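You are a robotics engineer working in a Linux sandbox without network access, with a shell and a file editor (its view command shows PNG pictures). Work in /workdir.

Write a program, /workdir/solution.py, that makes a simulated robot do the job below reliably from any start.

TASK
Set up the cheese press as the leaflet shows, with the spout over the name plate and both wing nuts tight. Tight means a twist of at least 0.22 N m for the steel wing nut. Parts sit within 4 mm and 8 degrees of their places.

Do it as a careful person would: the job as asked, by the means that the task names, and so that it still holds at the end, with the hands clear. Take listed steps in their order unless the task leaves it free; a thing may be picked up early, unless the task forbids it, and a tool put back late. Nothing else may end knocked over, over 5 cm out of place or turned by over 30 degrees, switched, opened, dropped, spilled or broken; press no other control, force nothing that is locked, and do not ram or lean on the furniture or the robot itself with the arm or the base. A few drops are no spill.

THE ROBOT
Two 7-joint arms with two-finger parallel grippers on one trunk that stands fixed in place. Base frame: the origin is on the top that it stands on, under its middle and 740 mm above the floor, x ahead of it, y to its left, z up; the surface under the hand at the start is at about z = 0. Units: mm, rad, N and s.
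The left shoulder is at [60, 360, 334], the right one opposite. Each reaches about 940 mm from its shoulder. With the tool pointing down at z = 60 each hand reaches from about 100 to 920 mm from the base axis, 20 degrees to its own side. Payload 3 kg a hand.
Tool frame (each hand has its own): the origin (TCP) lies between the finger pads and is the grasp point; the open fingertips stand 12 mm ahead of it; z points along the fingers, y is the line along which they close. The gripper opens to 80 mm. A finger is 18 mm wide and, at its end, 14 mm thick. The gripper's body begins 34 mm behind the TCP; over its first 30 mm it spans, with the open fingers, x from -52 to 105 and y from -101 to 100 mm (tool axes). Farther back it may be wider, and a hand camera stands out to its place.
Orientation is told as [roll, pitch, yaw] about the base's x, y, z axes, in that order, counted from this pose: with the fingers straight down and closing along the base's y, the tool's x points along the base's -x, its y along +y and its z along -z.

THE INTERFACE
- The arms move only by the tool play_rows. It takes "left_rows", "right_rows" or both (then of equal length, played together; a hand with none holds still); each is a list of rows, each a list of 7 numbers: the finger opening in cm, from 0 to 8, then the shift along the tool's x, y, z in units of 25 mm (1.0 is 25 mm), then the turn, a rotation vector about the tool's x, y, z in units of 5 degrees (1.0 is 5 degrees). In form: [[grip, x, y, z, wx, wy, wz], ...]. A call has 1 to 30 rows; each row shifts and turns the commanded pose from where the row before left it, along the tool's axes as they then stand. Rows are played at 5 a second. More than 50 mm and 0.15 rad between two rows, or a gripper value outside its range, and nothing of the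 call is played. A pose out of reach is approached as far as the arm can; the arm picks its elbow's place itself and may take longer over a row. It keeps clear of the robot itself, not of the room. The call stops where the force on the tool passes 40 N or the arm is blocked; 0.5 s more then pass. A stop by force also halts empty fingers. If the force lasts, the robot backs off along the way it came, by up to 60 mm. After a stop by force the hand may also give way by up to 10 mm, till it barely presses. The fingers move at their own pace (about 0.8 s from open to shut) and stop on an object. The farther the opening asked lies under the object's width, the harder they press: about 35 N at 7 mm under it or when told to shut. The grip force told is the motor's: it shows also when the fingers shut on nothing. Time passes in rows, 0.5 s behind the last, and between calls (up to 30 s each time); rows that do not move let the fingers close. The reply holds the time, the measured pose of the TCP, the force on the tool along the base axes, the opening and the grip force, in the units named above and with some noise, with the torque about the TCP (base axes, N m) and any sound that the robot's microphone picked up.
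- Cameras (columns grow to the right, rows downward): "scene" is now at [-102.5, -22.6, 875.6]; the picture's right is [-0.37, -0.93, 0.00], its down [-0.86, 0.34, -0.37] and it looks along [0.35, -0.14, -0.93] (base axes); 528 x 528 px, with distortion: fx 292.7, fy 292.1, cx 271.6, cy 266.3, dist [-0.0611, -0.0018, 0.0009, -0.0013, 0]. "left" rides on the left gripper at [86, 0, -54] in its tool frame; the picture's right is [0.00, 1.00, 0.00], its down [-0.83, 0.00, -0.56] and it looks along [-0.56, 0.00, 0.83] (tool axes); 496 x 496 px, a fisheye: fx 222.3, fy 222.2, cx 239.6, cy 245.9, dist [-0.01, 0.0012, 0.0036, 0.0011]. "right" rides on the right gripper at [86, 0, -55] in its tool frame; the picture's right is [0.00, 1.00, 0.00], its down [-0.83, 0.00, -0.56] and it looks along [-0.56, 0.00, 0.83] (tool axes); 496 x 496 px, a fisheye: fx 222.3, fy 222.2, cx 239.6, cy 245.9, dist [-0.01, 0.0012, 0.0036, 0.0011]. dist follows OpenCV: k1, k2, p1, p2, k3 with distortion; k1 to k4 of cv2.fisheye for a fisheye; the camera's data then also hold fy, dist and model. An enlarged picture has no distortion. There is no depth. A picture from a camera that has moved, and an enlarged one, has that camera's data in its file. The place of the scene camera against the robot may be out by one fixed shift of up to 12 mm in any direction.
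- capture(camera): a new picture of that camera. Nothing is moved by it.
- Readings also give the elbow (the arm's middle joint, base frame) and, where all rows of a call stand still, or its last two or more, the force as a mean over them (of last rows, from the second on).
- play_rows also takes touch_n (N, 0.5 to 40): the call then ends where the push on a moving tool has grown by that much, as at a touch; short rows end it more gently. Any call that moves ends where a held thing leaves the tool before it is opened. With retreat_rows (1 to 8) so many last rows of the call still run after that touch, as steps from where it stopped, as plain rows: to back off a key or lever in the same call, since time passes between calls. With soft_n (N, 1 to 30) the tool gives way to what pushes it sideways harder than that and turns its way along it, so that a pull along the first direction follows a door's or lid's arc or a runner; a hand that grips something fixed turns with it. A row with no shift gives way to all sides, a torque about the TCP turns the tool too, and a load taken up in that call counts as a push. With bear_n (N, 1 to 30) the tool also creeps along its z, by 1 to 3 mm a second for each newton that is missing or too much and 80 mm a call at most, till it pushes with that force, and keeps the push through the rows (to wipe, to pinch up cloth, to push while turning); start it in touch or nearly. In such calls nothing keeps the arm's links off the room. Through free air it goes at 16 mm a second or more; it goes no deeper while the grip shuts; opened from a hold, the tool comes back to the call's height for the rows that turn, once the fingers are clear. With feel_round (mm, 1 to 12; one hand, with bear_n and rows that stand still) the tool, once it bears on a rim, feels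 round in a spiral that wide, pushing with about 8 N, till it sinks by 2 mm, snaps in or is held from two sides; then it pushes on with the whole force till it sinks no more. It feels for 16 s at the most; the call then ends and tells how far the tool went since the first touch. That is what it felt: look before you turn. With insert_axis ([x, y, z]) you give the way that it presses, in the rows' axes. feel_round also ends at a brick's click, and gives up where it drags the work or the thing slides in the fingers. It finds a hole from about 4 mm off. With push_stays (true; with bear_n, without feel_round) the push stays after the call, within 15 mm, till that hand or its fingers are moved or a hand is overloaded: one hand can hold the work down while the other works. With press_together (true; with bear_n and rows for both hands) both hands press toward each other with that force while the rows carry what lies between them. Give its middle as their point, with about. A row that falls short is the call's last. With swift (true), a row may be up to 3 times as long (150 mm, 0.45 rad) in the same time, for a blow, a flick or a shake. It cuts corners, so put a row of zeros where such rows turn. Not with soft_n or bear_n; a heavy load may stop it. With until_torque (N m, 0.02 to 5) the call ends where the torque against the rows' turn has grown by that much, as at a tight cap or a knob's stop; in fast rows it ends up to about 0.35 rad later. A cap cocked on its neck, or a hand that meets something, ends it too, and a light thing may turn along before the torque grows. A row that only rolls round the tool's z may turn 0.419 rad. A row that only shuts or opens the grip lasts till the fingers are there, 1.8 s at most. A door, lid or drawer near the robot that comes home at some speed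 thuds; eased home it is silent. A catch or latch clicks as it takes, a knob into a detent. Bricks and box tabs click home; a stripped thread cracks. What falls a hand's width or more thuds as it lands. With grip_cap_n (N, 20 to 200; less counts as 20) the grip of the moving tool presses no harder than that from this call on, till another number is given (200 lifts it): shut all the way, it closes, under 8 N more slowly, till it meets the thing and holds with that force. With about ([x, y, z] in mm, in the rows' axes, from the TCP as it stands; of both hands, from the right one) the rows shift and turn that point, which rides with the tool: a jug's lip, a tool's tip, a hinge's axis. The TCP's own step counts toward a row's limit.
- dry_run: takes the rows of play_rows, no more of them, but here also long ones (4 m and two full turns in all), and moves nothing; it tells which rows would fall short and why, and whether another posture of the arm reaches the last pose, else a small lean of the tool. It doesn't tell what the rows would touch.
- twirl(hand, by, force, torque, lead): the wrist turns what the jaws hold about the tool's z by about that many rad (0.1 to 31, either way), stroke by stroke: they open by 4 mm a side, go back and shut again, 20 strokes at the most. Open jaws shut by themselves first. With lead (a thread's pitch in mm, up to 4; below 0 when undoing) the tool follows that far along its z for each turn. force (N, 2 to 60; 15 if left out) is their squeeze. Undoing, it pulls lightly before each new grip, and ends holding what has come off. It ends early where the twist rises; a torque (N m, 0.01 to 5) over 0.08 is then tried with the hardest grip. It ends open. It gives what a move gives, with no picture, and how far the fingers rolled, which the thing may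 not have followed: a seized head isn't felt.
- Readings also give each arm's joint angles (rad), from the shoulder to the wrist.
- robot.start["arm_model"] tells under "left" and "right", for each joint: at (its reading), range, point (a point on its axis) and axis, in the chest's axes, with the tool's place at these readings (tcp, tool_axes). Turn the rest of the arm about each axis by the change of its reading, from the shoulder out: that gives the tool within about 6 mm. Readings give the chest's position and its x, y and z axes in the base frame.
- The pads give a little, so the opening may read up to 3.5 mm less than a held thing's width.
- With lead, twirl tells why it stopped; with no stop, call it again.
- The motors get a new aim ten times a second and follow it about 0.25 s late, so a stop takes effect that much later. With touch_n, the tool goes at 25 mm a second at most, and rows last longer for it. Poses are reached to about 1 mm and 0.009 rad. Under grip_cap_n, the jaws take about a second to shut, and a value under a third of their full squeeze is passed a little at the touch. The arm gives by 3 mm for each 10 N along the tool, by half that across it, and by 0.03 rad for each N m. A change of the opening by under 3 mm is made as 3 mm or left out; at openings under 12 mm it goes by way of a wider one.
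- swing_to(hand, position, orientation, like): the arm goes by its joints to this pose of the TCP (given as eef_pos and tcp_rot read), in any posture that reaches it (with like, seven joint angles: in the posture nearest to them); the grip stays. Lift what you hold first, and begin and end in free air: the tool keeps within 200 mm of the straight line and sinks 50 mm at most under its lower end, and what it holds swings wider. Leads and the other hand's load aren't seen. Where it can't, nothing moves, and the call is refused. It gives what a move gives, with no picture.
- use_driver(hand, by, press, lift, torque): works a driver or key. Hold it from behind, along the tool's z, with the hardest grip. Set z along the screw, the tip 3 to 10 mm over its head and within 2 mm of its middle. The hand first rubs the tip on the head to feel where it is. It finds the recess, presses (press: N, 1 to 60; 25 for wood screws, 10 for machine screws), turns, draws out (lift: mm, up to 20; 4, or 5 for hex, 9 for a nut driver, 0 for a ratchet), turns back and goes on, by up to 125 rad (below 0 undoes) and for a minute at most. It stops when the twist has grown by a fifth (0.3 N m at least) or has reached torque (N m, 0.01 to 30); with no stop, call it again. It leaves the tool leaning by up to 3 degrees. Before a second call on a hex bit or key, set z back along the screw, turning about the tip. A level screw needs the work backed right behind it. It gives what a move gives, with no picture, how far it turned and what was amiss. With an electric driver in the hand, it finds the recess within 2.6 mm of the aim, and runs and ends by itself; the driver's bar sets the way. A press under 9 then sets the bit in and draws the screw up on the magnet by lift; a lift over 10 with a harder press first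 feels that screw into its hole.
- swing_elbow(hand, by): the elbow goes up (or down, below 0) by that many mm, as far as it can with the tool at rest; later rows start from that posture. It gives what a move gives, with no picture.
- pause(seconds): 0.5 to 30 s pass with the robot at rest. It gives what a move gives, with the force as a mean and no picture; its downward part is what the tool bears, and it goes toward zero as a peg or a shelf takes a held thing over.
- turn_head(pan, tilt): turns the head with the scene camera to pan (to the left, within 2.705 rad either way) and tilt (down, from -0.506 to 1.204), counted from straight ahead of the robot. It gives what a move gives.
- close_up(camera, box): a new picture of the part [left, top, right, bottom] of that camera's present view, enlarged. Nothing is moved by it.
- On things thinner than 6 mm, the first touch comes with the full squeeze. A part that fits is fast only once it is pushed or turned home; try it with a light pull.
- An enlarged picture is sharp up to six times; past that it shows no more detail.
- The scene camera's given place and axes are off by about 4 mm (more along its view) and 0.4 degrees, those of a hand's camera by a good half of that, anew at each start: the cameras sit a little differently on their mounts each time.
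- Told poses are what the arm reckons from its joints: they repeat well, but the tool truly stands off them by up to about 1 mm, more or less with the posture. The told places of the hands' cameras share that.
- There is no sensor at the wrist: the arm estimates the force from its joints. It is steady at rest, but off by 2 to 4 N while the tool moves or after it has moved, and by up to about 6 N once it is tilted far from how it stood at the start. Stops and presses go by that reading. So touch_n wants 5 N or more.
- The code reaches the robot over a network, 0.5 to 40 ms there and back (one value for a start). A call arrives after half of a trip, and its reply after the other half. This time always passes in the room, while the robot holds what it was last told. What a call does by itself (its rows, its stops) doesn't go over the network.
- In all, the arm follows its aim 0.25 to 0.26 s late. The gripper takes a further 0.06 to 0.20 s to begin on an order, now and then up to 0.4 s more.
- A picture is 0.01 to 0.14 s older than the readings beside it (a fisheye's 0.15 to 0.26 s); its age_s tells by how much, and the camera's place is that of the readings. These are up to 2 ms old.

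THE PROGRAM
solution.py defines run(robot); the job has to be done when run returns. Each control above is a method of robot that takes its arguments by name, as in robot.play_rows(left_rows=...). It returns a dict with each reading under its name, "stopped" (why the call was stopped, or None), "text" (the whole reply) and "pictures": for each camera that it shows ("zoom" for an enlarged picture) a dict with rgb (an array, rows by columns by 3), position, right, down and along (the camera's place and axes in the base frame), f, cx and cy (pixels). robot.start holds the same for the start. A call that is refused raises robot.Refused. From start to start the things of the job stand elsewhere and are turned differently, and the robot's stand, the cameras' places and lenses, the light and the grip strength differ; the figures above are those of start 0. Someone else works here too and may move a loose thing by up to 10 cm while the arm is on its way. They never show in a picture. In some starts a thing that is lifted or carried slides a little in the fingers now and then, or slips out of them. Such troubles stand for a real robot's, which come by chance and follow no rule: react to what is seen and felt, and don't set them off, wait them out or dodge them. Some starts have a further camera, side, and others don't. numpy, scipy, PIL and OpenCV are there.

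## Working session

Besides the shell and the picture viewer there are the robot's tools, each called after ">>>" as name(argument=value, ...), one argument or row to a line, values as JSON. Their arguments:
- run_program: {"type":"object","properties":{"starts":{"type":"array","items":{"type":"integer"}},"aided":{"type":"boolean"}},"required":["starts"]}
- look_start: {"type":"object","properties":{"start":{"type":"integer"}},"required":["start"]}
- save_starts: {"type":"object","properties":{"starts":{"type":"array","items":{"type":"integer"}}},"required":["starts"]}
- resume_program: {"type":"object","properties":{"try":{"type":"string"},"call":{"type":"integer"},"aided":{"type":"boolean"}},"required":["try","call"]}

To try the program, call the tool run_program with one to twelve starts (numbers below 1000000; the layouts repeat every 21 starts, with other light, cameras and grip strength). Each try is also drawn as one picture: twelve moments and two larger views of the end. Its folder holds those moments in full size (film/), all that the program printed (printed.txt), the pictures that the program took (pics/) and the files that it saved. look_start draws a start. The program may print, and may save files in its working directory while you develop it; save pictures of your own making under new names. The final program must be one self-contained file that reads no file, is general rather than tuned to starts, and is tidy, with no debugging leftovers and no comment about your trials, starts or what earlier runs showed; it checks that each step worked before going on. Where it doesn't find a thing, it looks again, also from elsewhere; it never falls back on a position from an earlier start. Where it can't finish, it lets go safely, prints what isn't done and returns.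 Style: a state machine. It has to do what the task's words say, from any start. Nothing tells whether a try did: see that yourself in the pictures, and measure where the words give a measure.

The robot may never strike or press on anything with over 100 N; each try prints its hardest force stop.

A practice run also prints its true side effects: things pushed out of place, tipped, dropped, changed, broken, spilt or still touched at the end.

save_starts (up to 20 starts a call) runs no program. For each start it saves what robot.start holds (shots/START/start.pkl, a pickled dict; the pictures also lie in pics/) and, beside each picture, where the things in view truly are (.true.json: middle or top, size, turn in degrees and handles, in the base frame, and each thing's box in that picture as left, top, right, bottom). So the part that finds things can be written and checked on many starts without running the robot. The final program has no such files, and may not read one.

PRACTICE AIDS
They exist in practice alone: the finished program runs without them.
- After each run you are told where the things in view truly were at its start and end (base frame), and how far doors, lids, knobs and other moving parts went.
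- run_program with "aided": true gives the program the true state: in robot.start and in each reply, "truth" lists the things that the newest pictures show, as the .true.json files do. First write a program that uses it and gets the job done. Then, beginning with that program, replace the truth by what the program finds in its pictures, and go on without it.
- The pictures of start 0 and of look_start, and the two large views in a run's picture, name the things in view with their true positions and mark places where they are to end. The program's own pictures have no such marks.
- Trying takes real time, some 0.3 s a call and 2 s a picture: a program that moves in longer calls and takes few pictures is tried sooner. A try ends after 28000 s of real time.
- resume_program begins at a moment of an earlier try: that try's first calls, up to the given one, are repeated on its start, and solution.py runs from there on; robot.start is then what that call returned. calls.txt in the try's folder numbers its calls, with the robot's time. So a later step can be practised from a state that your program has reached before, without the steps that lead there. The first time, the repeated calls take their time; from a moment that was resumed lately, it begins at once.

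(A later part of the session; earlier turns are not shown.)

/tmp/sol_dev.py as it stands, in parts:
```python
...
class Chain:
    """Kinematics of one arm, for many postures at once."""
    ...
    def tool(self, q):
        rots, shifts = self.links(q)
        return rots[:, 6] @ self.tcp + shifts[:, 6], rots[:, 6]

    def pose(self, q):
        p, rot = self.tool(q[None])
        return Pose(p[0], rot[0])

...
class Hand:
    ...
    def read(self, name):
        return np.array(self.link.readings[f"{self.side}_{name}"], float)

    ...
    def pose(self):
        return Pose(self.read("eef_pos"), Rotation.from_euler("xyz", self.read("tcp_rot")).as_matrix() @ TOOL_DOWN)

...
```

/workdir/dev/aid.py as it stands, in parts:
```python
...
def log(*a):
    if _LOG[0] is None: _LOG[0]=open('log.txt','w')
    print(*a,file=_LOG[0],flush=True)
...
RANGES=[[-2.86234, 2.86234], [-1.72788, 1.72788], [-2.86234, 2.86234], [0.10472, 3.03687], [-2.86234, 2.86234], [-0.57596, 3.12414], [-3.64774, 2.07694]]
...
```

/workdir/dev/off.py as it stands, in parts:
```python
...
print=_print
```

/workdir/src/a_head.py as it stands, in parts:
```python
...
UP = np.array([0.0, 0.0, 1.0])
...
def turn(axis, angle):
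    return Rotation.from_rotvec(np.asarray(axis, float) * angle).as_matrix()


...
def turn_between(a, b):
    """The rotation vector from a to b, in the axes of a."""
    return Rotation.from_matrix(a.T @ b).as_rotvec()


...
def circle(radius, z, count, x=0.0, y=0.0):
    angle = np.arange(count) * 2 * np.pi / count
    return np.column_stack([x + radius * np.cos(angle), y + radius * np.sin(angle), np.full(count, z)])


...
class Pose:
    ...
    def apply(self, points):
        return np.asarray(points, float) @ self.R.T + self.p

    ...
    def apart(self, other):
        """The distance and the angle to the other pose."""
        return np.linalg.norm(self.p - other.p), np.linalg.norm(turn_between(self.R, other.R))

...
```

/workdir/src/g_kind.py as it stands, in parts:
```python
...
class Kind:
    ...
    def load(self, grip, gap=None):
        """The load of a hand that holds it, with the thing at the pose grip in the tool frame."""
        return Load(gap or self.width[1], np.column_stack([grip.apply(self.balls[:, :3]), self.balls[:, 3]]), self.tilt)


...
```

```bash
cd /workdir && cat > /tmp/b3.py <<'EOF'
exec(open('/workdir/dev/off.py').read())
for side,s,e,g in (('right',[1.33,0.94,-0.39,1.44,-0.54,1.74,-0.7],[1.36,0.75,-0.38,1.73,-0.56,1.26,-0.78],[0.9,0.83,0,1.35,-0.03,1.29,-3.0]),
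   ('left',[0.55,0.82,0.46,1.25,0.66,1.91,0.92],[0.77,0.28,0.06,2.28,0.08,0.62,-1.74],[0.66,0.33,0.02,2.23,0.25,0.86,-2.68])):
    c=Chain(side,RANGES); s,e,g=map(np.array,(s,e,g)); S,E,G=c.pose(s),c.pose(e),c.pose(g)
    w=turn_between(S.R,G.R); print('total turn',np.linalg.norm(w),'stop turn',turn_between(S.R,E.R),'goal turn',w)
    T=np.linspace(0,1,101)
    d=[np.linalg.norm(turn_between(S.R@turn(w,t),E.R)) for t in T]; k=np.argmin(d); print(' slerp best',T[k],'%.3f'%d[k],'line p',S.p+(G.p-S.p)*T[k],'stop p',E.p)
    P=[c.pose(s+(g-s)*t) for t in T]; d=[p.apart(E)[1] for p in P]; k=np.argmin(d); print(' joint best',T[k],'%.3f'%d[k],P[k].p)
    # wrist (flange) on straight line?
    for back in (100,150,207,250):
        f=lambda X:X.apply((0,0,-back)); a,b,m=f(S),f(G),f(E); t=(m-a)@(b-a)/((b-a)@(b-a)); print('  back',back,'t %.2f off %.0f'%(t,np.linalg.norm(a+t*(b-a)-m)))
    for k in (1,1.5,2,2.6,3): print('  extrap',k,c.pose(s+(e-s)*k).p,c.pose(s+(e-s)*k).R[:,2])
EOF
python3 /tmp/b3.py; grep -h "swing" runs/03[5-9]*/log.txt | grep -i "stopped\|leant" | cut -c1-330 | head -20
```

```text
total turn 2.3845510566652792 stop turn [ 0.25 -0.32 -0.16] goal turn [ 0.96 -0.85 -2.01]
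 slerp best 0.15 0.263 line p [471.87  52.24 128.93] stop p [462.79  62.76 103.94]
 joint best 0.1 0.358 [469.18  40.33 118.65]
  back 100 t -0.10 off 24
  back 150 t -0.12 off 34
  back 207 t -0.01 off 55
  back 250 t 0.05 off 71
  extrap 1 [462.79  62.76 103.94] [ 0.4  -0.69 -0.6 ]
  extrap 1.5 [444.01  80.73  95.98] [ 0.44 -0.53 -0.73]
  extrap 2 [415.72  98.51  94.02] [ 0.44 -0.34 -0.83]
  extrap 2.6 [370.71 116.7  101.08] [ 0.41 -0.1  -0.91]
  extrap 3 [335.26 125.2  112.05] [ 0.36  0.07 -0.93]
total turn 3.109639131805923 stop turn [-1.42 -0.47  2.1 ] goal turn [-1.39  0.04  2.78]
 slerp best 0.8200000000000001 0.454 line p [406.65 -10.06 143.19] stop p [411.02 -32.78 129.55]
 joint best 0.84 0.403 [413.03 -17.99 120.03]
  back 100 t 0.73 off 29
  back 150 t 0.73 off 49
  back 207 t 0.76 off 74
  back 250 t 0.82 off 92
  extrap 1 [411.02 -32.78 129.55] [-0.07 -0.02 -1.  ]
  extrap 1.5 [374.94  46.48 150.81] [ 0.26 -0.24 -0.94]
  extrap 2 [228.43  94.02 198.85] [ 0.26 -0.65 -0.71]
  extrap 2.6 [ -2.3 193.3 329.3] [ 0.02 -1.   -0.06]
  extrap 3 [-91.67 338.36 426.34] [ 0.06 -0.88  0.48]
  #56 swing l t58.5 p[181.7, -33.1, 152.4] r[-0.016, 0.014, 2.551] F[-0.2, 1.7, -0.8] T[-0.17, -0.01, -0.09] g0.0/24  ['heard: thud', 'stopped (left hand): the held thing left the tool; the commanded pose is now the measured one'] qerr 0.76 [ 0.71 -0.07  0.58  2.69  0.04  0.51 -2.48]
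  #126 swing r t136.4 p[404.7, -478.7, 267.2] r[-0.005, -0.017, 0.262] F[-0.7, -0.3, -1.9] T[0.02, -0.19, 0.0] g0.0/32  ['heard: thud', 'stopped (right hand): the held thing left the tool; the commanded pose is now the measured one'] qerr 0.13 [-0.7  -0.52  0.37  2.74  0.24  0.89 -0.78]
  #289 swing r t287.0 p[379.8, -432.4, 187.9] r[-0.028, 0.799, -0.307] F[-1.6, -0.8, 0.2] T[-0.08, -0.19, -0.4] g0.0/30  ['heard: thud', 'stopped (right hand): the held thing left the tool; the commanded pose is now the measured one'] qerr 0.02 [-0.26  0.09  0.02  2.38  0.02  1.48  0.05]
  #495 swing r t489.4 p[412.2, -336.9, 254.2] r[-0.002, 0.089, 1.6] F[-2.3, -1.0, 1.0] T[0.2, -0.05, 0.02] g1.2/0  ['heard: thud', 'stopped (right hand): the held thing left the tool; the commanded pose is now the measured one'] qerr 0.54 [-0.04 -0.5   0.15  2.79 -0.02  0.86 -1.5 ]
  #592 swing l t581.5 p[368.3, 524.1, 619.8] r[0.026, 0.349, 0.485] F[2.1, -1.2, -0.1] T[0.1, 0.18, 0.09] g56.4/0  ['stopped (left hand): the force on the tool passed its limit at 67 N (the readings are from after the stop); the commanded pose is '] qerr 0.04 [-0.52 -0.28  0.04  1.58 -0.02  2.2  -0.02]
  #612 swing l t597.4 p[370.9, 521.9, 621.0] r[-0.004, 0.345, 0.473] F[0.9, -0.3, 0.0] T[0.03, -0.04, 0.17] g56.4/0  ['stopped (left hand): the force on the tool passed its limit at 77 N (the readings are from after the stop); the commanded pose is '] qerr 0.06 [-0.49 -0.28  0.01  1.57  0.    2.2  -0.01]
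  #632 swing l t613.2 p[370.3, 521.4, 621.6] r[-0.002, 0.347, 0.473] F[0.5, 0.0, -0.3] T[0.02, 0.13, 0.29] g56.4/0  ['stopped (left hand): the force on the tool passed its limit at 169 N (the readings are from after the stop); the commanded pose is'] qerr 0.06 [-0.49 -0.28  0.01  1.57  0.    2.2  -0.01]
  #652 swing l t629.2 p[367.6, 524.6, 620.8] r[0.033, 0.354, 0.489] F[1.5, -2.7, 0.6] T[0.3, 0.16, 0.13] g56.4/0  ['stopped (left hand): the force on the tool passed its limit at 65 N (the readings are from after the stop); the commanded pose is '] qerr 0.04 [-0.52 -0.28  0.04  1.57 -0.03  2.2  -0.02]
  #672 swing l t645.3 p[367.3, 525.4, 619.6] r[0.046, 0.351, 0.492] F[0.8, 0.0, -0.2] T[-0.14, 0.14, 0.26] g56.4/0  ['stopped (left hand): the force on the tool passed its limit at 74 N (the readings are from after the stop); the commanded pose is '] qerr 0.05 [-0.53 -0.28  0.05  1.58 -0.04  2.2  -0.02]
  #692 swing l t661.3 p[368.0, 524.0, 620.7] r[0.028, 0.354, 0.487] F[0.5, -0.9, 0.3] T[-0.01, -0.05, -0.04] g56.4/0  ['stopped (left hand): the force on the tool passed its limit at 66 N (the readings are from after the stop); the commanded pose is '] qerr 0.04 [-0.53 -0.28  0.04  1.57 -0.02  2.2  -0.02]
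  #712 swing l t677.0 p[367.5, 523.7, 618.9] r[0.049, 0.35, 0.48] F[0.9, -0.4, 0.8] T[0.05, 0.04, 0.08] g56.4/0  ['stopped (left hand): the force on the tool passed its limit at 66 N (the readings are from after the stop); the commanded pose is '] qerr 0.05 [-0.53 -0.29  0.05  1.59 -0.04  2.19 -0.02]
  #153 swing r t168.6 p[305.2, -542.5, 89.0] r[-0.161, 0.192, 1.538] F[-0.1, 1.1, -0.5] T[0.09, -0.06, 0.15] g0.0/21  ['stopped (right hand): the held thing left the tool; the commanded pose is now the measured one'] qerr 0.16 [ 0.02  0.07 -0.92  2.82 -2.   -0.06 -0.44]
  #445 swing r t450.1 p[460.8, -554.8, 124.7] r[-0.004, -0.002, -2.251] F[1.2, -2.2, -0.8] T[0.16, 0.03, 0.18] g0.0/20  ['heard: thud', 'stopped (right hand): the held thing left the tool; the commanded pose is now the measured one'] qerr 0.88 [ 0.39  0.15 -0.8   2.58  0.24  0.47  1.63]
  #590 swing r t594.9 p[361.2, 65.7, 213.0] r[0.16, 0.159, 2.422] F[-0.4, -1.0, -1.6] T[0.18, 0.0, 0.2] g0.0/23  ['heard: thud', 'stopped (right hand): the held thing left the tool; the commanded pose is now the measured one'] qerr 0.53 [ 0.89  0.17  0.1   2.15 -0.17  1.02 -1.31]
  #703 swing r t703.8 p[275.7, 25.1, 230.6] r[0.173, 0.735, 1.435] F[0.2, -1.3, 0.8] T[0.22, -0.12, 0.1] g0.0/23  ['heard: thud', 'stopped (right hand): the held thing left the tool; the commanded pose is now the measured one'] qerr 0.06 [ 1.61  0.32 -0.56  1.97  0.05  1.65 -0.38]
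  #827 swing r t826.3 p[512.7, 7.9, 125.9] r[0.042, -0.257, -1.909] F[0.8, -1.0, -1.4] T[0.15, 0.07, 0.09] g0.0/23  ['heard: thud', 'stopped (right hand): the held thing left the tool; the commanded pose is now the measured one'] qerr 0.05 [ 0.09  0.61  0.69  1.89 -0.62  1.07 -3.26]
  #914 swing l t913.4 p[370.3, 522.1, 621.2] r[-0.007, 0.348, 0.48] F[-1.6, -0.5, -0.9] T[0.23, -0.19, 0.0] g55.8/0  ['stopped (left hand): the force on the tool passed its limit at 132 N (the readings are from after the stop); the commanded pose is'] qerr 0.09 [-0.46 -0.28 -0.02  1.57  0.    2.2   0.01]
  #933 swing l t929.1 p[369.5, 522.6, 621.4] r[0.0, 0.349, 0.482] F[0.8, -2.5, -1.1] T[0.57, 0.06, -0.03] g55.8/0  ['stopped (left hand): the force on the tool passed its limit at 79 N (the readings are from after the stop); the commanded pose is '] qerr 0.09 [-0.46 -0.28 -0.01  1.57 -0.    2.2   0.  ]
  #952 swing l t943.8 p[369.9, 522.4, 621.2] r[0.004, 0.349, 0.483] F[-1.4, -0.3, -3.4] T[0.12, 0.08, -0.04] g55.8/0  ['stopped (left hand): the force on the tool passed its limit at 183 N (the readings are from after the stop); the commanded pose is'] qerr 0.09 [-0.46 -0.28 -0.02  1.57 -0.01  2.2   0.01]
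  #971 swing l t958.3 p[369.4, 522.2, 621.6] r[-0.002, 0.351, 0.473] F[-1.4, -2.1, -0.9] T[0.24, -0.16, 0.05] g55.8/0  ['stopped (left hand): the force on the tool passed its limit at 213 N (the readings are from after the stop); the commanded pose is'] qerr 0.09 [-0.46 -0.28 -0.01  1.57 -0.    2.2  -0.01]
```

```bash
cd /workdir && grep -l "limit at 213 N" runs/03*/log.txt; cat > /tmp/b4.py <<'EOF'
exec(open('/workdir/dev/off.py').read())
import re,glob
C={'l':Chain('left',RANGES),'r':Chain('right',RANGES)}
rows=[]
for f in sorted(glob.glob('runs/03[5-9]_*/log.txt')+glob.glob('runs/040_*/log.txt')):
    prev=None
    for l in open(f):
        m=re.match(r'\s+#(\d+) swing (\w) t([\d.]+) .* g([\d.]+)/(\d+) (.*)qerr ([\d.]+) \[(.*)\]',l)
        if l.startswith('STATE'): prev=None
        if not m: continue
        cur=(int(m[1]),m[2],float(m[3]),np.array(m[8].split(),float),float(m[7]),int(m[5]),'stopped' in m[6])
        if prev and prev[0]+1==cur[0] and prev[1]==cur[1] and not cur[6]:
            rows.append((f,cur[0],cur[1],cur[2]-prev[2],prev[3],cur[3],cur[4],cur[5]))
        prev=cur
print(len(rows))
import pickle; pickle.dump(rows,open('/tmp/sw.pkl','wb'))
import matplotlib; matplotlib.use('Agg'); import matplotlib.pyplot as plt
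fig,ax=plt.subplots(1,2,figsize=(14,6))
dq=np.array([np.abs(r[5]-r[4]).max() for r in rows]); dt=np.array([r[3] for r in rows]); held=np.array([r[7]>5 for r in rows])
ax[0].scatter(dq,dt,c=np.where(held,'r','b'),s=10)
L=[]
for r in rows:
    p=C[r[2]].tool(np.linspace(r[4],r[5],30))[0]; L.append(np.linalg.norm(np.diff(p,axis=0),axis=1).sum())
ax[1].scatter(L,dt,c=np.where(held,'r','b'),s=10)
plt.savefig('/tmp/sw.png',dpi=80)
EOF
python3 /tmp/b4.py
```

```text
runs/036_start71/log.txt
1449Traceback (most recent call last):
  File "/tmp/b4.py", line 17, in <module>
    import matplotlib; matplotlib.use('Agg'); import matplotlib.pyplot as plt
    ^^^^^^^^^^^^^^^^^
ModuleNotFoundError: No module named 'matplotlib'
```

```bash
cd /workdir && cat > /tmp/b5.py <<'EOF'
exec(open('/workdir/dev/off.py').read())
import pickle,cv2
rows=pickle.load(open('/tmp/sw.pkl','rb'))
C={'l':Chain('left',RANGES),'r':Chain('right',RANGES)}
dq=np.array([np.abs(r[5]-r[4]).max() for r in rows]); dt=np.array([r[3] for r in rows]); held=np.array([r[7]>5 for r in rows])
L=[]
for r in rows:
    p=C[r[2]].tool(np.linspace(r[4],r[5],30))[0]; L.append(np.linalg.norm(np.diff(p,axis=0),axis=1).sum())
L=np.array(L)
im=np.full((600,1400,3),255,np.uint8)
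for x,y,l,h in zip(dq,dt,L,held):
    c=(0,0,255) if h else (255,0,0)
    cv2.circle(im,(int(20+x*150),int(580-y*55)),2,c,-1); cv2.circle(im,(int(720+l*0.7),int(580-y*55)),2,c,-1)
for k in range(11): cv2.putText(im,str(k),(2,580-k*55),0,0.4,(0,0,0))
for k in range(5): cv2.putText(im,str(k),(20+k*150,596),0,0.4,(0,0,0)); cv2.putText(im,str(k*200),(720+k*140,596),0,0.4,(0,0,0))
cv2.imwrite('/tmp/sw.png',im)
EOF
python3 /tmp/b5.py; grep -n "#57[0-9] \|#58[0-9] \|#59[0-3] " runs/036_start71/log.txt | cut -c1-200 | grep -v pic | head -14
```

```text
857:  #572 play_ r t577.2 p[414.4, 89.6, 103.6] r[0.004, 0.0, 2.559] F[-0.2, -0.5, -2.1] T[0.24, -0.05, 0.12] g56.1/0    
858:  #573 play_ r t580.3 p[414.7, 90.2, 38.6] r[0.004, 0.0, 2.559] F[-0.3, -0.4, -0.2] T[0.17, -0.08, 0.07] g56.1/0 {'touch_n': 8}   
865:  #577 play_ r t582.2 p[414.7, 90.2, 38.6] r[0.004, 0.0, 2.567] F[-0.2, -0.1, -0.3] T[0.2, -0.06, 0.08] g56.1/0    
866:  #578 play_ r t582.9 p[414.2, 89.7, 38.6] r[-0.001, 0.0, 2.574] F[-0.2, -0.4, -0.3] T[0.13, -0.22, 0.06] g56.1/0    
867:  #579 play_ r t583.6 p[415.0, 89.2, 38.6] r[-0.001, 0.0, 2.574] F[-0.2, -0.3, -0.2] T[0.17, -0.17, 0.07] g56.1/0    
868:  #580 play_ r t585.5 p[414.4, 89.5, 13.1] r[-0.001, 0.0, 2.574] F[0.4, 0.3, 0.4] T[0.12, 0.03, 0.24] g56.1/0 {'touch_n': 6.0}   
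869:  #581 play_ r t587.2 p[414.3, 89.5, 13.1] r[-0.001, 0.0, 2.574] F[0.5, 0.2, 0.4] T[0.13, 0.04, 0.24] g39.9/29    
872:  #585 play_ r t590.2 p[414.0, 90.3, 103.5] r[-0.001, 0.0, 2.574] F[-0.6, -0.4, -0.9] T[0.11, -0.05, 0.22] g39.9/29    
878:  #589 swing r t593.5 p[414.3, 90.0, 243.1] r[-0.003, 0.0, 2.574] F[-0.9, -0.9, -1.4] T[0.16, -0.09, 0.31] g39.9/29   qerr 0.03 [ 0.82  0.17  0.08  2.09 -0.02  0.88 -1.66]
879:  #590 swing r t594.9 p[361.2, 65.7, 213.0] r[0.16, 0.159, 2.422] F[-0.4, -1.0, -1.6] T[0.18, 0.0, 0.2] g0.0/23  ['heard: thud', 'stopped (right hand): the held thing left the tool; the commanded 
883:  #592 play_ r t598.7 p[363.5, 65.4, 214.0] r[0.155, 0.157, 2.421] F[0.0, -1.4, 0.3] T[0.18, -0.06, 0.15] g56.4/0    
884:  #593 play_ r t600.7 p[364.0, 65.0, 294.5] r[0.155, 0.157, 2.419] F[-0.5, 0.7, -0.6] T[0.01, -0.26, 0.17] g56.4/0    
```

View /tmp/sw.png

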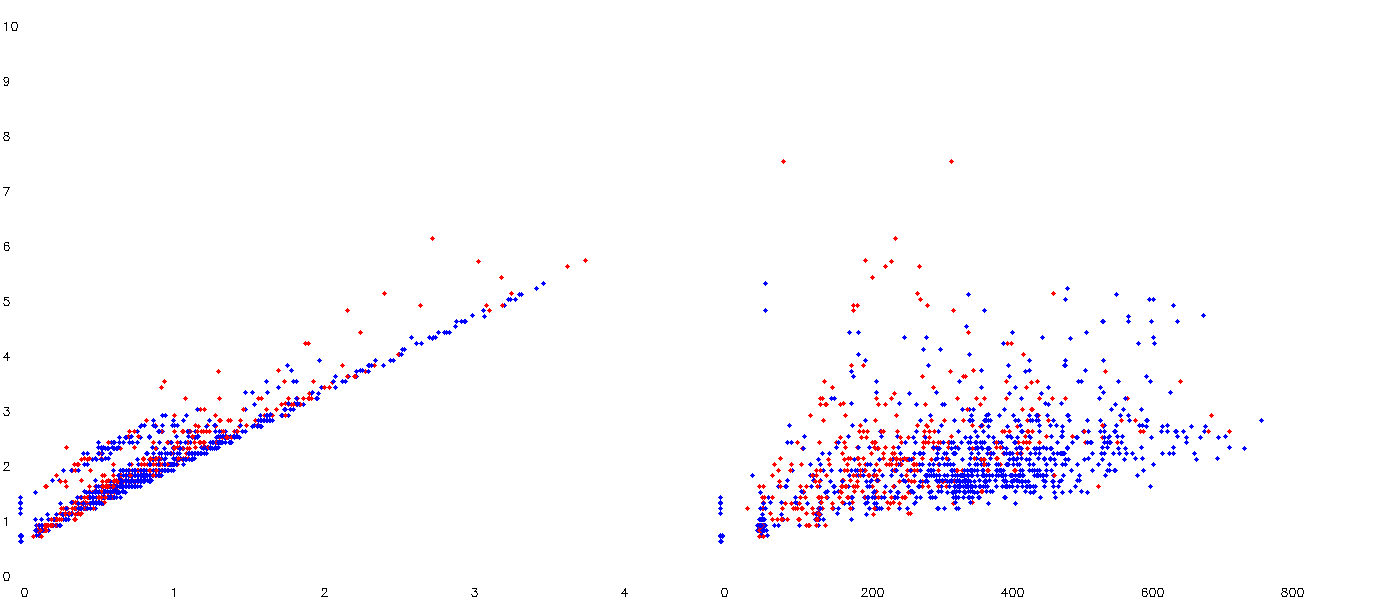

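```bash
cd /workdir && cat > /tmp/b6.py <<'EOF'
exec(open('/workdir/dev/off.py').read())
import pickle,cv2
rows=pickle.load(open('/tmp/sw.pkl','rb'))
C={'l':Chain('left',RANGES),'r':Chain('right',RANGES)}
out=[]
for f,n,h,dt,a,b,e,sq in rows:
    dq=np.abs(b-a).max()
    if dq<1.5: continue
    p,R=C[h].tool(np.linspace(a,b,40))
    u0=R[0].T@UP; u1=R[-1].T@UP
    t0=np.arccos(np.clip((R@u0)[:,2],-1,1)); t1=np.arccos(np.clip((R@u1)[:,2],-1,1)); lean=np.arccos(np.clip(-R[:,2,2],-1,1))
    out.append((dt-0.65-1.35*dq,sq>5,dq,np.abs(b-a).argmax(),t0.max(),t0[-1],np.minimum(t0,t1).max(),lean[0],lean.max(),lean[-1],np.linalg.norm(p-np.linspace(p[0],p[-1],40),axis=1).max(),min(p[0,2],p[-1,2])-p[:,2].min(),e,f[5:-8],n))
out.sort(key=lambda r:-r[0])
for r in [r for r in out if r[1]]: print('extra %.2f held %d dq %.2f j%d  tilt0 max %.2f end %.2f both %.2f | lean %.2f %.2f %.2f bow %.0f sink %.0f qerr %.2f %s #%d'%r)
print()
for r in [r for r in out if not r[1]][:10]: print('extra %.2f held %d dq %.2f j%d  tilt0 max %.2f end %.2f both %.2f | lean %.2f %.2f %.2f bow %.0f sink %.0f qerr %.2f %s #%d'%r)
EOF
python3 /tmp/b6.py | head -75
```

```text
extra 1.84 held 1 dq 2.75 j6  tilt0 max 1.55 end 1.55 both 0.99 | lean 0.01 1.55 1.55 bow 51 sink 23 qerr 0.01 036_start65 #443
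extra 1.31 held 1 dq 2.18 j6  tilt0 max 1.26 end 1.26 both 0.80 | lean 0.00 1.26 1.26 bow 46 sink 13 qerr 0.01 036_start80 #774
extra 1.27 held 1 dq 2.43 j6  tilt0 max 1.58 end 1.58 both 1.01 | lean 0.00 1.57 1.57 bow 56 sink 16 qerr 0.05 035_start1 #470
extra 1.08 held 1 dq 1.90 j6  tilt0 max 1.58 end 1.58 both 0.94 | lean 0.01 1.57 1.57 bow 66 sink 20 qerr 0.01 035_start1 #427
extra 1.06 held 1 dq 1.92 j6  tilt0 max 1.60 end 1.60 both 0.96 | lean 0.00 1.60 1.60 bow 69 sink 22 qerr 0.02 037_start85 #480
extra 1.02 held 1 dq 3.06 j6  tilt0 max 1.57 end 1.57 both 1.04 | lean 0.57 1.00 1.00 bow 18 sink 0 qerr 0.01 035_start2 #239
extra 0.83 held 1 dq 1.72 j6  tilt0 max 0.60 end 0.60 both 0.38 | lean 0.60 0.60 0.01 bow 65 sink 0 qerr 0.02 039_start109 #253
extra 0.79 held 1 dq 2.27 j6  tilt0 max 1.18 end 1.18 both 0.82 | lean 0.21 1.26 1.26 bow 63 sink 0 qerr 0.07 040_start6 #264
extra 0.75 held 1 dq 2.67 j6  tilt0 max 2.07 end 2.07 both 1.26 | lean 0.30 1.77 1.77 bow 48 sink 15 qerr 0.07 038_start88 #247
extra 0.57 held 1 dq 1.76 j6  tilt0 max 1.30 end 1.30 both 0.77 | lean 0.01 1.29 1.29 bow 75 sink 25 qerr 0.04 036_start81 #424
extra 0.52 held 1 dq 3.21 j6  tilt0 max 1.62 end 1.62 both 1.06 | lean 0.33 1.29 1.29 bow 26 sink 0 qerr 0.02 035_start4 #589
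extra 0.50 held 1 dq 1.59 j1  tilt0 max 1.24 end 1.24 both 0.70 | lean 0.01 1.25 1.25 bow 111 sink 0 qerr 0.00 037_start99 #530
extra 0.48 held 1 dq 1.61 j5  tilt0 max 1.29 end 1.29 both 0.68 | lean 0.07 1.25 1.25 bow 54 sink 0 qerr 0.09 040_start6 #334
extra 0.47 held 1 dq 1.84 j6  tilt0 max 0.54 end 0.50 both 0.34 | lean 0.50 0.50 0.00 bow 109 sink 0 qerr 0.20 038_start92 #65
extra 0.35 held 1 dq 2.15 j6  tilt0 max 0.56 end 0.43 both 0.33 | lean 0.64 0.64 0.22 bow 61 sink 0 qerr 0.04 038_start86 #165
extra 0.30 held 1 dq 1.96 j6  tilt0 max 0.79 end 0.75 both 0.49 | lean 0.75 0.75 0.00 bow 21 sink 6 qerr 0.06 036_start75 #583
extra 0.24 held 1 dq 1.64 j6  tilt0 max 0.08 end 0.01 both 0.08 | lean 0.30 0.30 0.30 bow 54 sink 0 qerr 0.04 037_start87 #63
extra 0.23 held 1 dq 1.79 j6  tilt0 max 1.82 end 1.82 both 0.93 | lean 0.78 1.56 1.56 bow 14 sink 0 qerr 0.02 039_start121 #487
extra 0.20 held 1 dq 1.74 j6  tilt0 max 1.93 end 1.93 both 0.97 | lean 1.10 1.57 1.57 bow 94 sink 0 qerr 0.01 039_start114 #463
extra 0.16 held 1 dq 1.77 j6  tilt0 max 1.64 end 1.64 both 0.82 | lean 1.07 1.52 1.52 bow 19 sink 0 qerr 0.03 038_start95 #120
extra 0.15 held 1 dq 1.85 j6  tilt0 max 0.21 end 0.21 both 0.13 | lean 0.00 0.21 0.21 bow 54 sink 0 qerr 0.05 038_start84 #61
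extra 0.15 held 1 dq 3.11 j6  tilt0 max 1.58 end 1.58 both 1.04 | lean 0.78 0.80 0.80 bow 42 sink 0 qerr 0.04 035_start9 #449
extra 0.15 held 1 dq 1.63 j6  tilt0 max 0.11 end 0.01 both 0.11 | lean 0.30 0.31 0.31 bow 70 sink 0 qerr 0.01 039_start114 #251
extra 0.14 held 1 dq 1.93 j6  tilt0 max 0.80 end 0.80 both 0.49 | lean 0.00 0.80 0.80 bow 30 sink 0 qerr 0.01 036_start75 #509
extra 0.14 held 1 dq 2.08 j6  tilt0 max 0.11 end 0.03 both 0.08 | lean 0.00 0.11 0.03 bow 66 sink 0 qerr 0.01 035_start11 #63
extra 0.14 held 1 dq 1.71 j6  tilt0 max 0.59 end 0.59 both 0.38 | lean 0.60 0.60 0.00 bow 65 sink 0 qerr 0.02 037_start88 #254
extra 0.13 held 1 dq 1.79 j6  tilt0 max 0.30 end 0.30 both 0.17 | lean 0.00 0.31 0.31 bow 16 sink 0 qerr 0.01 040_start2 #321
extra 0.13 held 1 dq 1.57 j6  tilt0 max 0.97 end 0.97 both 0.57 | lean 0.68 0.68 0.29 bow 111 sink 0 qerr 0.03 037_start102 #152
extra 0.12 held 1 dq 3.65 j6  tilt0 max 0.38 end 0.38 both 0.29 | lean 0.00 0.38 0.38 bow 13 sink 0 qerr 0.07 038_start95 #178
extra 0.12 held 1 dq 3.65 j6  tilt0 max 0.36 end 0.01 both 0.36 | lean 0.30 0.30 0.30 bow 15 sink 0 qerr 0.13 035_start1 #60
extra 0.12 held 1 dq 3.28 j6  tilt0 max 0.04 end 0.02 both 0.04 | lean 0.00 0.04 0.02 bow 37 sink 0 qerr 0.01 037_start103 #57
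extra 0.11 held 1 dq 1.51 j6  tilt0 max 0.28 end 0.28 both 0.17 | lean 0.01 0.28 0.28 bow 25 sink 0 qerr 0.00 036_start74 #345
extra 0.11 held 1 dq 2.03 j6  tilt0 max 1.15 end 1.15 both 0.70 | lean 0.86 0.86 0.30 bow 64 sink 0 qerr 0.02 037_start92 #577
extra 0.11 held 1 dq 2.18 j6  tilt0 max 2.11 end 2.11 both 1.07 | lean 0.94 1.73 1.73 bow 13 sink 0 qerr 0.05 038_start88 #128
extra 0.11 held 1 dq 1.81 j6  tilt0 max 1.77 end 1.77 both 0.91 | lean 0.79 1.56 1.56 bow 14 sink 1 qerr 0.05 036_start79 #497
extra 0.10 held 1 dq 1.89 j6  tilt0 max 0.09 end 0.09 both 0.05 | lean 0.20 0.21 0.21 bow 70 sink 0 qerr 0.06 038_start85 #58
extra 0.09 held 1 dq 1.82 j6  tilt0 max 0.79 end 0.79 both 0.49 | lean 0.00 0.79 0.79 bow 26 sink 0 qerr 0.02 036_start79 #496
extra 0.08 held 1 dq 1.68 j6  tilt0 max 0.44 end 0.44 both 0.29 | lean 0.52 0.52 0.12 bow 34 sink 0 qerr 0.02 037_start88 #155
extra 0.08 held 1 dq 5.09 j6  tilt0 max 0.07 end 0.01 both 0.07 | lean 0.01 0.07 0.01 bow 38 sink 0 qerr 0.01 039_start108 #322
extra 0.07 held 1 dq 1.76 j6  tilt0 max 0.28 end 0.28 both 0.21 | lean 0.02 0.30 0.30 bow 44 sink 0 qerr 0.02 035_start11 #346
extra 0.07 held 1 dq 2.06 j5  tilt0 max 1.57 end 1.57 both 0.77 | lean 1.52 1.52 0.06 bow 99 sink 4 qerr 0.01 037_start85 #762
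extra 0.07 held 1 dq 1.84 j6  tilt0 max 1.72 end 1.72 both 0.86 | lean 0.80 1.59 1.59 bow 13 sink 0 qerr 0.01 037_start85 #532
extra 0.06 held 1 dq 2.36 j6  tilt0 max 0.09 end 0.00 both 0.09 | lean 0.01 0.09 0.01 bow 24 sink 0 qerr 0.02 040_start14 #171
extra 0.06 held 1 dq 3.77 j6  tilt0 max 0.40 end 0.02 both 0.38 | lean 0.30 0.30 0.27 bow 11 sink 0 qerr 0.01 039_start111 #389
extra 0.06 held 1 dq 1.92 j6  tilt0 max 0.34 end 0.34 both 0.22 | lean 0.04 0.37 0.37 bow 31 sink 0 qerr 0.02 040_start9 #87
extra 0.05 held 1 dq 1.85 j6  tilt0 max 0.01 end 0.01 both 0.00 | lean 0.00 0.00 0.00 bow 7 sink 0 qerr 0.05 037_start97 #60
extra 0.05 held 1 dq 2.52 j6  tilt0 max 0.05 end 0.02 both 0.03 | lean 0.01 0.05 0.01 bow 57 sink 0 qerr 0.08 039_start117 #161
extra 0.04 held 1 dq 2.30 j6  tilt0 max 0.03 end 0.03 both 0.02 | lean 0.01 0.02 0.02 bow 31 sink 0 qerr 0.02 035_start10 #61
extra 0.04 held 1 dq 1.93 j6  tilt0 max 1.81 end 1.81 both 0.94 | lean 0.80 1.57 1.57 bow 14 sink 1 qerr 0.01 039_start117 #503
extra 0.04 held 1 dq 1.93 j6  tilt0 max 0.80 end 0.80 both 0.51 | lean 0.00 0.80 0.80 bow 40 sink 0 qerr 0.04 039_start114 #405
extra 0.04 held 1 dq 1.93 j6  tilt0 max 0.80 end 0.80 both 0.49 | lean 0.01 0.80 0.80 bow 29 sink 0 qerr 0.02 039_start117 #502
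extra 0.04 held 1 dq 1.56 j6  tilt0 max 1.32 end 1.32 both 0.66 | lean 0.80 1.27 1.27 bow 36 sink 0 qerr 0.03 035_start10 #450
extra 0.04 held 1 dq 2.23 j6  tilt0 max 0.16 end 0.01 both 0.16 | lean 0.30 0.30 0.30 bow 29 sink 0 qerr 0.03 035_start3 #494
extra 0.04 held 1 dq 3.27 j6  tilt0 max 0.06 end 0.03 both 0.05 | lean 0.01 0.05 0.02 bow 38 sink 0 qerr 0.01 036_start82 #58
extra 0.03 held 1 dq 1.94 j6  tilt0 max 1.83 end 1.83 both 0.95 | lean 0.80 1.57 1.57 bow 14 sink 1 qerr 0.02 036_start75 #510
extra 0.03 held 1 dq 2.24 j6  tilt0 max 0.26 end 0.26 both 0.17 | lean 0.01 0.27 0.27 bow 31 sink 0 qerr 0.02 037_start95 #343
extra 0.03 held 1 dq 1.87 j6  tilt0 max 0.17 end 0.16 both 0.10 | lean 0.16 0.16 0.01 bow 6 sink 0 qerr 0.05 035_start10 #251
extra 0.03 held 1 dq 1.87 j6  tilt0 max 0.30 end 0.30 both 0.19 | lean 0.01 0.30 0.30 bow 15 sink 0 qerr 0.00 037_start86 #397
extra 0.02 held 1 dq 3.13 j6  tilt0 max 0.31 end 0.01 both 0.30 | lean 0.30 0.30 0.29 bow 12 sink 3 qerr 0.06 036_start78 #253
extra 0.02 held 1 dq 1.58 j6  tilt0 max 0.29 end 0.29 both 0.17 | lean 0.00 0.30 0.30 bow 24 sink 0 qerr 0.00 036_start78 #296
extra 0.00 held 1 dq 3.22 j6  tilt0 max 0.32 end 0.01 both 0.32 | lean 0.30 0.30 0.30 bow 13 sink 1 qerr 0.01 037_start99 #249
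extra -0.04 held 1 dq 1.77 j6  tilt0 max 1.86 end 1.86 both 0.92 | lean 1.04 1.77 1.77 bow 15 sink 0 qerr 0.03 038_start101 #102

extra 0.85 held 0 dq 1.78 j6  tilt0 max 1.61 end 1.61 both 0.97 | lean 1.05 1.05 0.56 bow 59 sink 0 qerr 0.03 035_start2 #452
extra 0.74 held 0 dq 1.64 j0  tilt0 max 0.78 end 0.78 both 0.38 | lean 1.32 1.32 0.54 bow 80 sink 0 qerr 0.04 039_start115 #586
extra 0.73 held 0 dq 1.50 j6  tilt0 max 0.62 end 0.62 both 0.39 | lean 0.30 0.35 0.35 bow 110 sink 0 qerr 0.01 036_start78 #400
extra 0.71 held 0 dq 1.81 j5  tilt0 max 0.78 end 0.78 both 0.38 | lean 0.78 0.78 0.01 bow 65 sink 0 qerr 0.00 035_start8 #177
extra 0.66 held 0 dq 1.55 j3  tilt0 max 0.40 end 0.40 both 0.24 | lean 0.11 0.46 0.46 bow 106 sink 0 qerr 0.03 037_start102 #227
extra 0.65 held 0 dq 2.00 j0  tilt0 max 0.55 end 0.55 both 0.28 | lean 0.38 0.38 0.35 bow 123 sink 0 qerr 0.01 035_start2 #362
extra 0.53 held 0 dq 1.72 j0  tilt0 max 0.54 end 0.54 both 0.27 | lean 0.54 0.54 0.00 bow 94 sink 0 qerr 0.08 035_start1 #127
extra 0.52 held 0 dq 1.65 j0  tilt0 max 0.15 end 0.15 both 0.14 | lean 0.19 0.35 0.35 bow 99 sink 0 qerr 0.01 039_start108 #476
extra 0.50 held 0 dq 1.59 j0  tilt0 max 0.46 end 0.46 both 0.23 | lean 0.46 0.90 0.90 bow 53 sink 0 qerr 0.98 035_start2 #418
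extra 0.49 held 0 dq 1.82 j0  tilt0 max 0.91 end 0.91 both 0.45 | lean 0.67 0.67 0.35 bow 103 sink 0 qerr 0.01 037_start86 #351
```

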